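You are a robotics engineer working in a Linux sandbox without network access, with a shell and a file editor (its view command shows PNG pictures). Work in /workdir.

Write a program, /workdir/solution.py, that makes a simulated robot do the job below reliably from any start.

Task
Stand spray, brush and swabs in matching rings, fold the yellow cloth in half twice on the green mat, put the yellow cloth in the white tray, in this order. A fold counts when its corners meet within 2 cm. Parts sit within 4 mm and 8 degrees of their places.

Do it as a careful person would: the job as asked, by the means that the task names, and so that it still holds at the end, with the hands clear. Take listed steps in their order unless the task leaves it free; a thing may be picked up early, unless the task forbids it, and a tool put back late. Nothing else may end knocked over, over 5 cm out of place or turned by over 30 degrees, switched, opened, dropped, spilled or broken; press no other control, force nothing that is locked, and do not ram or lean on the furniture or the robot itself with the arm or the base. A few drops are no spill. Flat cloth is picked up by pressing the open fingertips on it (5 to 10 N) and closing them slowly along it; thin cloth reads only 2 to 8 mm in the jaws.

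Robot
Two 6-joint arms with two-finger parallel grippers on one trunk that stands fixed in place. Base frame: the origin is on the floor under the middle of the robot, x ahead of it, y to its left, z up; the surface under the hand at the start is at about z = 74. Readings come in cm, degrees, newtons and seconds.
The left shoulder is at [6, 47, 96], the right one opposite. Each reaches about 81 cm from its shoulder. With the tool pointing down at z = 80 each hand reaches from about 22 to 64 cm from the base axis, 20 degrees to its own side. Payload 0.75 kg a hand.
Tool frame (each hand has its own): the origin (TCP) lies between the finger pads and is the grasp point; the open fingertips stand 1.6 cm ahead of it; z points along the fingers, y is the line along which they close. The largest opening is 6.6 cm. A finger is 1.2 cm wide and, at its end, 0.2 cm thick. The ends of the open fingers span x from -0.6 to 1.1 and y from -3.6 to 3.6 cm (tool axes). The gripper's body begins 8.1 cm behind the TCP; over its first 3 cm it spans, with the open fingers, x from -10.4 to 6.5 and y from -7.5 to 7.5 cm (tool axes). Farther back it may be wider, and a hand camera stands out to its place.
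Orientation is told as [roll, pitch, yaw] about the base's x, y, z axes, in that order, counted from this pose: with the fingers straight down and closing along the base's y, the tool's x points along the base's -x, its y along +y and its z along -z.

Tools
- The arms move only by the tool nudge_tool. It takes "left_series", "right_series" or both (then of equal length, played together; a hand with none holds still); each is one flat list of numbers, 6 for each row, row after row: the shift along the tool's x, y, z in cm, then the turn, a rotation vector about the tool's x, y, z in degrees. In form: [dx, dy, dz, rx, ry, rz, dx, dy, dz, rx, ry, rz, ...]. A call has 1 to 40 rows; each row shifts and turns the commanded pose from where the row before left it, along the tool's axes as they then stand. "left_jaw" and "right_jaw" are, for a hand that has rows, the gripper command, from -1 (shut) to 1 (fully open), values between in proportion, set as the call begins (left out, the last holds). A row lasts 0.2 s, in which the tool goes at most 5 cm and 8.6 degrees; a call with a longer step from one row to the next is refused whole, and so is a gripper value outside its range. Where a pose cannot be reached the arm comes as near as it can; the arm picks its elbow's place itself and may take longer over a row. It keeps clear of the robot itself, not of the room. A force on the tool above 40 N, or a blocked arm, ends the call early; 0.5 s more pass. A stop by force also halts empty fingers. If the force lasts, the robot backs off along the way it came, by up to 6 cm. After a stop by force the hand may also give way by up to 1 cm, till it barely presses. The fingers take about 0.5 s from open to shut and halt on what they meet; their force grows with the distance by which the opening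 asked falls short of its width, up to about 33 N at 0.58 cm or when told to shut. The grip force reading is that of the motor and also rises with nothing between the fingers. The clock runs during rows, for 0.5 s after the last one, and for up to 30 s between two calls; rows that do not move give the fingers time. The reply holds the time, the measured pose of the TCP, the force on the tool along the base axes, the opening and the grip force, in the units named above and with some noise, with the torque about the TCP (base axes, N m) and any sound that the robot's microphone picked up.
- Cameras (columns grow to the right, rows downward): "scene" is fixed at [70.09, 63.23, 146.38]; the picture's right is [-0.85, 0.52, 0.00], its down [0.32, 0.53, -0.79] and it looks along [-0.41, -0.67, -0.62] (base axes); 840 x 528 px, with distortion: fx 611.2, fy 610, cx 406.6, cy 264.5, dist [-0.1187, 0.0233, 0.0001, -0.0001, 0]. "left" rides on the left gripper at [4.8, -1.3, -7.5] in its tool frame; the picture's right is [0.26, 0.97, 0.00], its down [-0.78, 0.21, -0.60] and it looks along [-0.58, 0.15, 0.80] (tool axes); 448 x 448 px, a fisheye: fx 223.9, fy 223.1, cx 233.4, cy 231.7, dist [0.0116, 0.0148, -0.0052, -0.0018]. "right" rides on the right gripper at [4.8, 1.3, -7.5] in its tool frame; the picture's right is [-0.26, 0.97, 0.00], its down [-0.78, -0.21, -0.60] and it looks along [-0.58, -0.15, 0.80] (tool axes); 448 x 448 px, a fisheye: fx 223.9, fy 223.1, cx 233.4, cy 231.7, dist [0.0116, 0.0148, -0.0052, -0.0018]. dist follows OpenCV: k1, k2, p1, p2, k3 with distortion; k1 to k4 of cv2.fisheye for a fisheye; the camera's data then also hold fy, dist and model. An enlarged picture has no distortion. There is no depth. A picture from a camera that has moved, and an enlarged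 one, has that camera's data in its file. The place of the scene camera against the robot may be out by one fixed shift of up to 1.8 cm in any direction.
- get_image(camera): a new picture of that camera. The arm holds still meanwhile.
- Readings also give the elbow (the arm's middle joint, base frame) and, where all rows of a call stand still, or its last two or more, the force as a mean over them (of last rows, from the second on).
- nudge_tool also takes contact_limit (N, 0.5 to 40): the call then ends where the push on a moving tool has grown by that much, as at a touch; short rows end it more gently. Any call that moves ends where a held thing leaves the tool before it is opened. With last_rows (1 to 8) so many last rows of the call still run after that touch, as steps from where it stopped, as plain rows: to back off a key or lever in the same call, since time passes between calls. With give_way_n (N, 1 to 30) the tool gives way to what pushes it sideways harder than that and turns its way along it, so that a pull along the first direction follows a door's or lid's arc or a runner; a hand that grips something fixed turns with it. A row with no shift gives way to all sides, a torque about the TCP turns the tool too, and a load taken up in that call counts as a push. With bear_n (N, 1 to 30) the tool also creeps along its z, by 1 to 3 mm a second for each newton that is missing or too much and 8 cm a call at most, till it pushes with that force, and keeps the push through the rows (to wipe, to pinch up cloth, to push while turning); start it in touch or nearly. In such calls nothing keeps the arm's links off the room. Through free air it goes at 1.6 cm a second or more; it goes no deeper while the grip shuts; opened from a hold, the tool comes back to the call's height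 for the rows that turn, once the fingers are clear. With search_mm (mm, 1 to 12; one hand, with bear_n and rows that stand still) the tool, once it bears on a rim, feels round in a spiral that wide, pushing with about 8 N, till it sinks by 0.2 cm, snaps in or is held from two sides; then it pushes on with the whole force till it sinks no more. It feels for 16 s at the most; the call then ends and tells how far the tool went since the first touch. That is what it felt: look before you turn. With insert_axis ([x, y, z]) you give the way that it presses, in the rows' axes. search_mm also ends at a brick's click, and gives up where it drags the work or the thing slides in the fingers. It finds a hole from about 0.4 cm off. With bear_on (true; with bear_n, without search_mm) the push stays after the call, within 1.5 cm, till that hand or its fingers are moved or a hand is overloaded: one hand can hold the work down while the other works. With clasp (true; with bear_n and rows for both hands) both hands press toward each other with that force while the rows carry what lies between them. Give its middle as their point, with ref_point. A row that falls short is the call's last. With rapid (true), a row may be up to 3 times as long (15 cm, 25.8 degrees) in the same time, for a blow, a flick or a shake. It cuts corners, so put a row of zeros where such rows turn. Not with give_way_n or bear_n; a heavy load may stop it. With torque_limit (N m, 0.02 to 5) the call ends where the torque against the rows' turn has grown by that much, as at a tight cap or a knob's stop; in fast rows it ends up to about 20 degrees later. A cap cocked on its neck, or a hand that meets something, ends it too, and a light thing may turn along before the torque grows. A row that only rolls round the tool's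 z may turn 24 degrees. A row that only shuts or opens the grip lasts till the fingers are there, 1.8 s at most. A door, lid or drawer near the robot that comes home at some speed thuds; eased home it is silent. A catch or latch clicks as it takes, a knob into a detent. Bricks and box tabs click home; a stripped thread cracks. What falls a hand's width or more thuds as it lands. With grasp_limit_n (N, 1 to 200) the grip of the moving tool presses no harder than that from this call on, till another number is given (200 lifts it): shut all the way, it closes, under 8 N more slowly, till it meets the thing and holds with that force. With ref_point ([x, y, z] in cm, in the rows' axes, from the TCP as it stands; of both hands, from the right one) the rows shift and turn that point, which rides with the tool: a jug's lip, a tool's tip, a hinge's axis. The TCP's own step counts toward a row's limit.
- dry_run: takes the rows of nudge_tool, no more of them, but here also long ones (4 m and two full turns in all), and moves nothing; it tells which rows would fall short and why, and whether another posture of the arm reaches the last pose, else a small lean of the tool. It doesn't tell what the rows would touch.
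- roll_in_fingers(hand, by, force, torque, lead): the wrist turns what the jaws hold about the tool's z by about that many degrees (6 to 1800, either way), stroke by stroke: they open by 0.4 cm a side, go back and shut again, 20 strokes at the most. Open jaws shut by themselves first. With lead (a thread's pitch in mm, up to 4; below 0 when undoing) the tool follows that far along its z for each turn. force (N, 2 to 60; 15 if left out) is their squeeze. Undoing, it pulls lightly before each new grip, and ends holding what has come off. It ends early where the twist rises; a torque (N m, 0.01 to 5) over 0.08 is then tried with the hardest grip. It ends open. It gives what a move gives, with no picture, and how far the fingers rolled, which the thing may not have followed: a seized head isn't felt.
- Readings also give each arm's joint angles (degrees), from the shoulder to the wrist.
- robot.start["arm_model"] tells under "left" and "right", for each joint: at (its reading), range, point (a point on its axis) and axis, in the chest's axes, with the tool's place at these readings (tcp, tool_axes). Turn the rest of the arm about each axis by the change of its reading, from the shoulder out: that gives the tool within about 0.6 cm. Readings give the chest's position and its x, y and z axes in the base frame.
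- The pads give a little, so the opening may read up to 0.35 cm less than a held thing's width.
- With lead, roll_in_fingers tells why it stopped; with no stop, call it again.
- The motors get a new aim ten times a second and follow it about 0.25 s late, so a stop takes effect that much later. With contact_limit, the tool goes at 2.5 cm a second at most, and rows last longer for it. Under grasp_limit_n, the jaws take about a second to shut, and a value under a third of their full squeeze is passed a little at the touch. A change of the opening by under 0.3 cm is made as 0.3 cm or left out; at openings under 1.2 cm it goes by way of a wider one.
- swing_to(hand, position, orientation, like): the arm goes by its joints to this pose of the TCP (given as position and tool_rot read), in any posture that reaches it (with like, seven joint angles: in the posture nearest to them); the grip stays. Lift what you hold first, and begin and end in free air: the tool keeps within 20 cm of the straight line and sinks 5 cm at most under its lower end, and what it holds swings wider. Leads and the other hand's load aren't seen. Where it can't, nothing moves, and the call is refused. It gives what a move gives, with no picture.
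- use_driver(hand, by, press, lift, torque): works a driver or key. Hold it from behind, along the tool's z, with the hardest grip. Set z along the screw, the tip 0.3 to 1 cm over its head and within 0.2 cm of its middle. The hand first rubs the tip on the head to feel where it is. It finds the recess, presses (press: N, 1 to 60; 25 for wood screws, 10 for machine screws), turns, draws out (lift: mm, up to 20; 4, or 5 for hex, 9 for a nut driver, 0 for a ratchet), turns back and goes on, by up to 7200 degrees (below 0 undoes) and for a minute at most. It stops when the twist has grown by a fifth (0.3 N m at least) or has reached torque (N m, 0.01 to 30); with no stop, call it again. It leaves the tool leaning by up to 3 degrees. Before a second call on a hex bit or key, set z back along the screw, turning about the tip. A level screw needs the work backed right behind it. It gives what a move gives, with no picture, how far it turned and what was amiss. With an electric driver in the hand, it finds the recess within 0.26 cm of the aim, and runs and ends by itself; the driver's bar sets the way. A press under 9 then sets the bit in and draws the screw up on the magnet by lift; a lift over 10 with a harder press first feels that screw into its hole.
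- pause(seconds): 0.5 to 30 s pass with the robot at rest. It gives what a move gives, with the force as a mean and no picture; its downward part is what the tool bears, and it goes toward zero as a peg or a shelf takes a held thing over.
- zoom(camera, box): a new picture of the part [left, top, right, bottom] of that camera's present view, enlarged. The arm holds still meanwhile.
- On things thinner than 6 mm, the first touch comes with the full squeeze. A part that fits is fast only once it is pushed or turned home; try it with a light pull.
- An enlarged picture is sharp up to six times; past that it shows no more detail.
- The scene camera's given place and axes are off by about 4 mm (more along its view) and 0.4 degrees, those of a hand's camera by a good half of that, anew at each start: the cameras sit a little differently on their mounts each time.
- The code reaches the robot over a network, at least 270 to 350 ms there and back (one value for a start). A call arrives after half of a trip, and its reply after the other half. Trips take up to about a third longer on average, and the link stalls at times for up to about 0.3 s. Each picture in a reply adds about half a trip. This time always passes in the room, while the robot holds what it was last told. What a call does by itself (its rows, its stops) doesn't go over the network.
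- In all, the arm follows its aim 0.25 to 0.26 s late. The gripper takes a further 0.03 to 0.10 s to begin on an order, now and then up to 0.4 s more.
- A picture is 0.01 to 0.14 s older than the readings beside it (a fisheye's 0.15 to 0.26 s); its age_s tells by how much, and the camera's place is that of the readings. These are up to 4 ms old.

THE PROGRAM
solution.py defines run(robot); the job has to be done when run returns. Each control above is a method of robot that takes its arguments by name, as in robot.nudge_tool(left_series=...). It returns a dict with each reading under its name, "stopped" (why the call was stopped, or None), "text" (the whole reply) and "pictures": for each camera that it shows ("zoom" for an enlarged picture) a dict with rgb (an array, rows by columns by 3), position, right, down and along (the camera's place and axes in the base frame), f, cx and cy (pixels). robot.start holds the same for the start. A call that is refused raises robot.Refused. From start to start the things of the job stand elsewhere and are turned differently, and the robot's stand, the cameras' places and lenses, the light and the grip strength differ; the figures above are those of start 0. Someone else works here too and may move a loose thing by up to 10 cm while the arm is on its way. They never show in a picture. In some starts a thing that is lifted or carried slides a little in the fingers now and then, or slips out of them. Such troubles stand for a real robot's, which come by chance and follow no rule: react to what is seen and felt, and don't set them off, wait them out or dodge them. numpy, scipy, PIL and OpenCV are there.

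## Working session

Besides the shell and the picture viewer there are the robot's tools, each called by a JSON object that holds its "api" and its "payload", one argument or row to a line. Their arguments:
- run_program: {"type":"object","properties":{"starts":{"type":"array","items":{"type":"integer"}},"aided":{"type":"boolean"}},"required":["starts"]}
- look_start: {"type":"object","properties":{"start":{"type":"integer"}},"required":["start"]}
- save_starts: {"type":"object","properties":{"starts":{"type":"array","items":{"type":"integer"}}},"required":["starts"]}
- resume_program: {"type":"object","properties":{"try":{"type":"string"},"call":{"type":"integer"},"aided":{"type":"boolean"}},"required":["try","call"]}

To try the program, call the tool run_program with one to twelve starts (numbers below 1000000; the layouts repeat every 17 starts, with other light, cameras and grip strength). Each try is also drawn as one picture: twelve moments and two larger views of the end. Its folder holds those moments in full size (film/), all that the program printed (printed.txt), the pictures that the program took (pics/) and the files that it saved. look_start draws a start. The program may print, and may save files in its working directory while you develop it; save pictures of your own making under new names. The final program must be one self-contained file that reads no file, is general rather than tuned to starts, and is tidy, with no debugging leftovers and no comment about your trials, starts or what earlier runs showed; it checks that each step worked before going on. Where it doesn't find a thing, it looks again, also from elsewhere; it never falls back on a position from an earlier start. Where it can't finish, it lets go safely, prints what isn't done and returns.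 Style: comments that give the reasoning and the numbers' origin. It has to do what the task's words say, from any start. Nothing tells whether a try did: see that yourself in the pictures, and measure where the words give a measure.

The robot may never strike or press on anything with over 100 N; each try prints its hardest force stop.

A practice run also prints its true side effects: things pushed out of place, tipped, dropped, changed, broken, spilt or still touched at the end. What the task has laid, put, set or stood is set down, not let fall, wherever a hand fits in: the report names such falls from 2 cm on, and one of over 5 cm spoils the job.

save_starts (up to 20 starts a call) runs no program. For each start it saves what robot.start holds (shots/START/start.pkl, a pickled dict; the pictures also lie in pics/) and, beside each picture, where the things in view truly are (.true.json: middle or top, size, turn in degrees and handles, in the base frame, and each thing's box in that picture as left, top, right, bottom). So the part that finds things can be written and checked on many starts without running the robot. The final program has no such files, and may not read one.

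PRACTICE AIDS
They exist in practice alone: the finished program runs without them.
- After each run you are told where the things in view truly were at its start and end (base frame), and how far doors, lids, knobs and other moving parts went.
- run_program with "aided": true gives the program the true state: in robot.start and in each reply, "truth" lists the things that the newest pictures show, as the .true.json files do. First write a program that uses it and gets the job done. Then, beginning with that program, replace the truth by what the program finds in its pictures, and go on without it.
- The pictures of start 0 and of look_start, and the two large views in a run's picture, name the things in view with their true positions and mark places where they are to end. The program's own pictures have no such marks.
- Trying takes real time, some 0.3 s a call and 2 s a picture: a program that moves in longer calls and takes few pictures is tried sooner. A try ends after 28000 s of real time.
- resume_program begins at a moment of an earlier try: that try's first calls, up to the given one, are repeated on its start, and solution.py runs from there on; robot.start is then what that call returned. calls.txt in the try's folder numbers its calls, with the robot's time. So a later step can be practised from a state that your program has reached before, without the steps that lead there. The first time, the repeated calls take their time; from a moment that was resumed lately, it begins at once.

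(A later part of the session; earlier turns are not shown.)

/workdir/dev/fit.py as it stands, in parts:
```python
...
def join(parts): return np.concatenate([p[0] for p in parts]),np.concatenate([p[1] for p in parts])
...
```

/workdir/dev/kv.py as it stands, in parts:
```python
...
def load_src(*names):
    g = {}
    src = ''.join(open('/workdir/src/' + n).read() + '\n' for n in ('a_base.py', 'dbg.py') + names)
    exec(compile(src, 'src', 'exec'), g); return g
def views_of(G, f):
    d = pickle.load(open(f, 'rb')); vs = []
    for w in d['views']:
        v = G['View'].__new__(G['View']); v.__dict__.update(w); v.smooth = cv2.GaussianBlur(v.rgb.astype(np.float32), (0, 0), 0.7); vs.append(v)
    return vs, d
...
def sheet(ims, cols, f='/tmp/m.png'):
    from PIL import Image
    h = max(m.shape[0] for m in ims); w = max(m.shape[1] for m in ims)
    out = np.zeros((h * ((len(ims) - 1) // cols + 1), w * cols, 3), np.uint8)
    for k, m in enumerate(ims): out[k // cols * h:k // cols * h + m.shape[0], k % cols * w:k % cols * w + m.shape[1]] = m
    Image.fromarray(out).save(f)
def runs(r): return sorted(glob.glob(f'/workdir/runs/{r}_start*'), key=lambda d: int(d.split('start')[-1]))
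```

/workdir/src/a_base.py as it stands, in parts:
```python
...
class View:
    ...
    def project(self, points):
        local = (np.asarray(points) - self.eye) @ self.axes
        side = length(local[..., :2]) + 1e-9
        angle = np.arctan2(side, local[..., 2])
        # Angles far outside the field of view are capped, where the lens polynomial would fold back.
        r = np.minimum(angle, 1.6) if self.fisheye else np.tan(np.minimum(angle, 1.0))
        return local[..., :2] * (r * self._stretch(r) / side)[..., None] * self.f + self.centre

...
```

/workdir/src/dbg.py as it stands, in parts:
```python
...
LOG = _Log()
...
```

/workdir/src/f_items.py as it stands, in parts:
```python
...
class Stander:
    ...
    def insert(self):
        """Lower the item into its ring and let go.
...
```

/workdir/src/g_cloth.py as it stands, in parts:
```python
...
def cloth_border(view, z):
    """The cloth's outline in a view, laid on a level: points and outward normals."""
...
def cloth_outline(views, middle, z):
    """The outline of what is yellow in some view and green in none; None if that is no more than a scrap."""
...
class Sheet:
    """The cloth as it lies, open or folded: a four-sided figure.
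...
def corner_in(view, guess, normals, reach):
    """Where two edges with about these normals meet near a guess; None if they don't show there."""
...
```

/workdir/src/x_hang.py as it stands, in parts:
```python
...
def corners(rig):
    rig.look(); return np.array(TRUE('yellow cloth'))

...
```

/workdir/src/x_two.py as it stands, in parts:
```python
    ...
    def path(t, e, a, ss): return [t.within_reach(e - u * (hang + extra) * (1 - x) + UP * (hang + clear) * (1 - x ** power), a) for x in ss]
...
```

```bash
cd /workdir; cat > /tmp/a.py <<'E'
import sys; sys.path.insert(0,'/workdir/dev'); from kv import *
G = load_src('b_rig.py','c_mat.py','d_solids.py','e_bench.py','g_cloth.py'); globals().update({k:v for k,v in G.items() if not k.startswith('__')})
for d in runs('031'):
    f = sorted(glob.glob(d+'/keep_*_see.pkl'))[0]
    vs, k = views_of(G, f); c = np.array(k['truth']['own_corners'])
    o = cloth_outline(vs, c.mean(0), 74.4); s = Sheet(o); e = s.corners - c; off = e.mean(0)
    dev = []
    for ks, n in (((0,3), s.left), ((1,2), -s.left)):
        m = s.corners[list(ks)].mean(0); dev.append(((o[np.abs((o-m)@s.away)<1.5]-m)@n).max())
    out = f"{d[-8:]} off {off[:2]} res {np.abs(e-off)[:,:2].max():.2f} size {np.round(s.size,1)} bulge {np.round(dev,2)}"
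    for side, ks in (('left',(0,3)),('right',(1,2))):
        fs = sorted(glob.glob(d+f'/keep_*_nip_{side}.pkl'))
        if not fs: continue
        vs2, k2 = views_of(G, fs[0]); c2 = np.array(k2['truth']['own_corners'])
        r = [corner_in(vs2[0], s.corners[j] - s.normals[j][0]*1.7, s.normals[j], 1.6) for j in ks]
        out += f" | {side} " + ' '.join('None' if x is None else str(((x-c2[j]-off))[:2]) for x,j in zip(r,ks))
    print(out)
E
python3 /tmp/a.py
```

```text
1_start0 off [-0.45 -0.15] res 0.45 size [33.3 32.8] bulge [-0.27  0.84] | left None None | right None [0.45 0.11]
_start19 off [0.1 0.2] res 0.35 size [33.3 32.8] bulge [-0.34  0.74] | left None None | right None [-0.1   0.12]
_start37 off [-0.1  -0.45] res 0.47 size [33.4 32.7] bulge [-0.15  0.74] | left None None | right [-0.07  0.06] [0.3 0.3]
_start55 off [ 1.95 -0.15] res 4.83 size [39.  34.6] bulge [-0.72  0.98] | left None None | right [-1.59 -0.02] [-2.5  -0.28]
_start74 off [0.15 0.35] res 0.50 size [33.4 33. ] bulge [-0.36  0.75] | left None None | right [-0.46 -0.28] [-0.28  0.14]
_start92 off [ 0.1  -0.15] res 0.30 size [33.  33.2] bulge [-0.3  0.8] | left None None | right [-0.05  0.14] [0.01 0.15]
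start110 off [-0.05  0.  ] res 0.32 size [33.3 33. ] bulge [-0.35  0.96] | left None [ 0.08 -0.16]
start128 off [-0.4  -0.05] res 0.65 size [33.2 33.6] bulge [-0.87  0.74] | left [-0.43 -0.05] [ 0.07 -0.04] | right None [ 0.62 -0.17]
start146 off [ 0.2  -0.35] res 0.67 size [33.3 32.6] bulge [-0.32  0.94] | left [ 0.03 -0.3 ] [-0.11 -0.24]
start164 off [-0.2 -0.1] res 0.40 size [33.3 33. ] bulge [-0.2   0.99] | left [0.4 0. ] [-0.55 -0.48] | right None [ 0.33 -0.21]
start182 off [-0.4  0.4] res 0.25 size [33.4 33.2] bulge [-0.16  0.86] | left [-0.43  0.2 ] None | right None None
start202 off [-0.25 -0.45] res 0.25 size [33.2 33.1] bulge [-0.48  0.62] | left [0.12 0.25] [-0.3   0.49] | right None None
```

```bash
cd /workdir; cat > /tmp/b.py <<'E'
import sys; sys.path.insert(0,'/workdir/dev'); from kv import *
G = load_src('b_rig.py','c_mat.py','d_solids.py','e_bench.py','g_cloth.py'); globals().update({k:v for k,v in G.items() if not k.startswith('__')})
ims=[]
def show(v, c=None):
    m = v.rgb.copy(); m[v.blocked>0] = m[v.blocked>0]//2
    p,n = cloth_border(v, 74.4)
    for u in v.project(p): cv2.circle(m, tuple(u.astype(int).tolist()), 1, (255,0,0), -1)
    return cv2.resize(m, None, fx=400/m.shape[0], fy=400/m.shape[0])[:, :400]
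for s in (0, 92):
    d=f'/workdir/runs/031_start{s}'
    vs,k = views_of(G, sorted(glob.glob(d+'/keep_*_nip_right.pkl'))[0]); ims.append(show(vs[0]))
vs,k = views_of(G, sorted(glob.glob('/workdir/runs/028_start1/keep_*_nip_left.pkl'))[0]); ims.append(show(vs[0]))
vs,k = views_of(G, sorted(glob.glob('/workdir/runs/031_start55/keep_*_see.pkl'))[0]); ims += [show(v) for v in vs[:2]]
cloth_outline(vs, np.array(k['truth']['own_corners']).mean(0), 74.4); ims.append(LOG.ims[-1])
vs,k = views_of(G, sorted(glob.glob('/workdir/runs/031_start128/keep_*_see.pkl'))[0]); ims += [show(v) for v in vs[:1]]
cloth_outline(vs, np.array(k['truth']['own_corners']).mean(0), 74.4); ims.append(LOG.ims[-1])
sheet(ims, 4)
E
python3 /tmp/b.py
```

```text
(no output)
```

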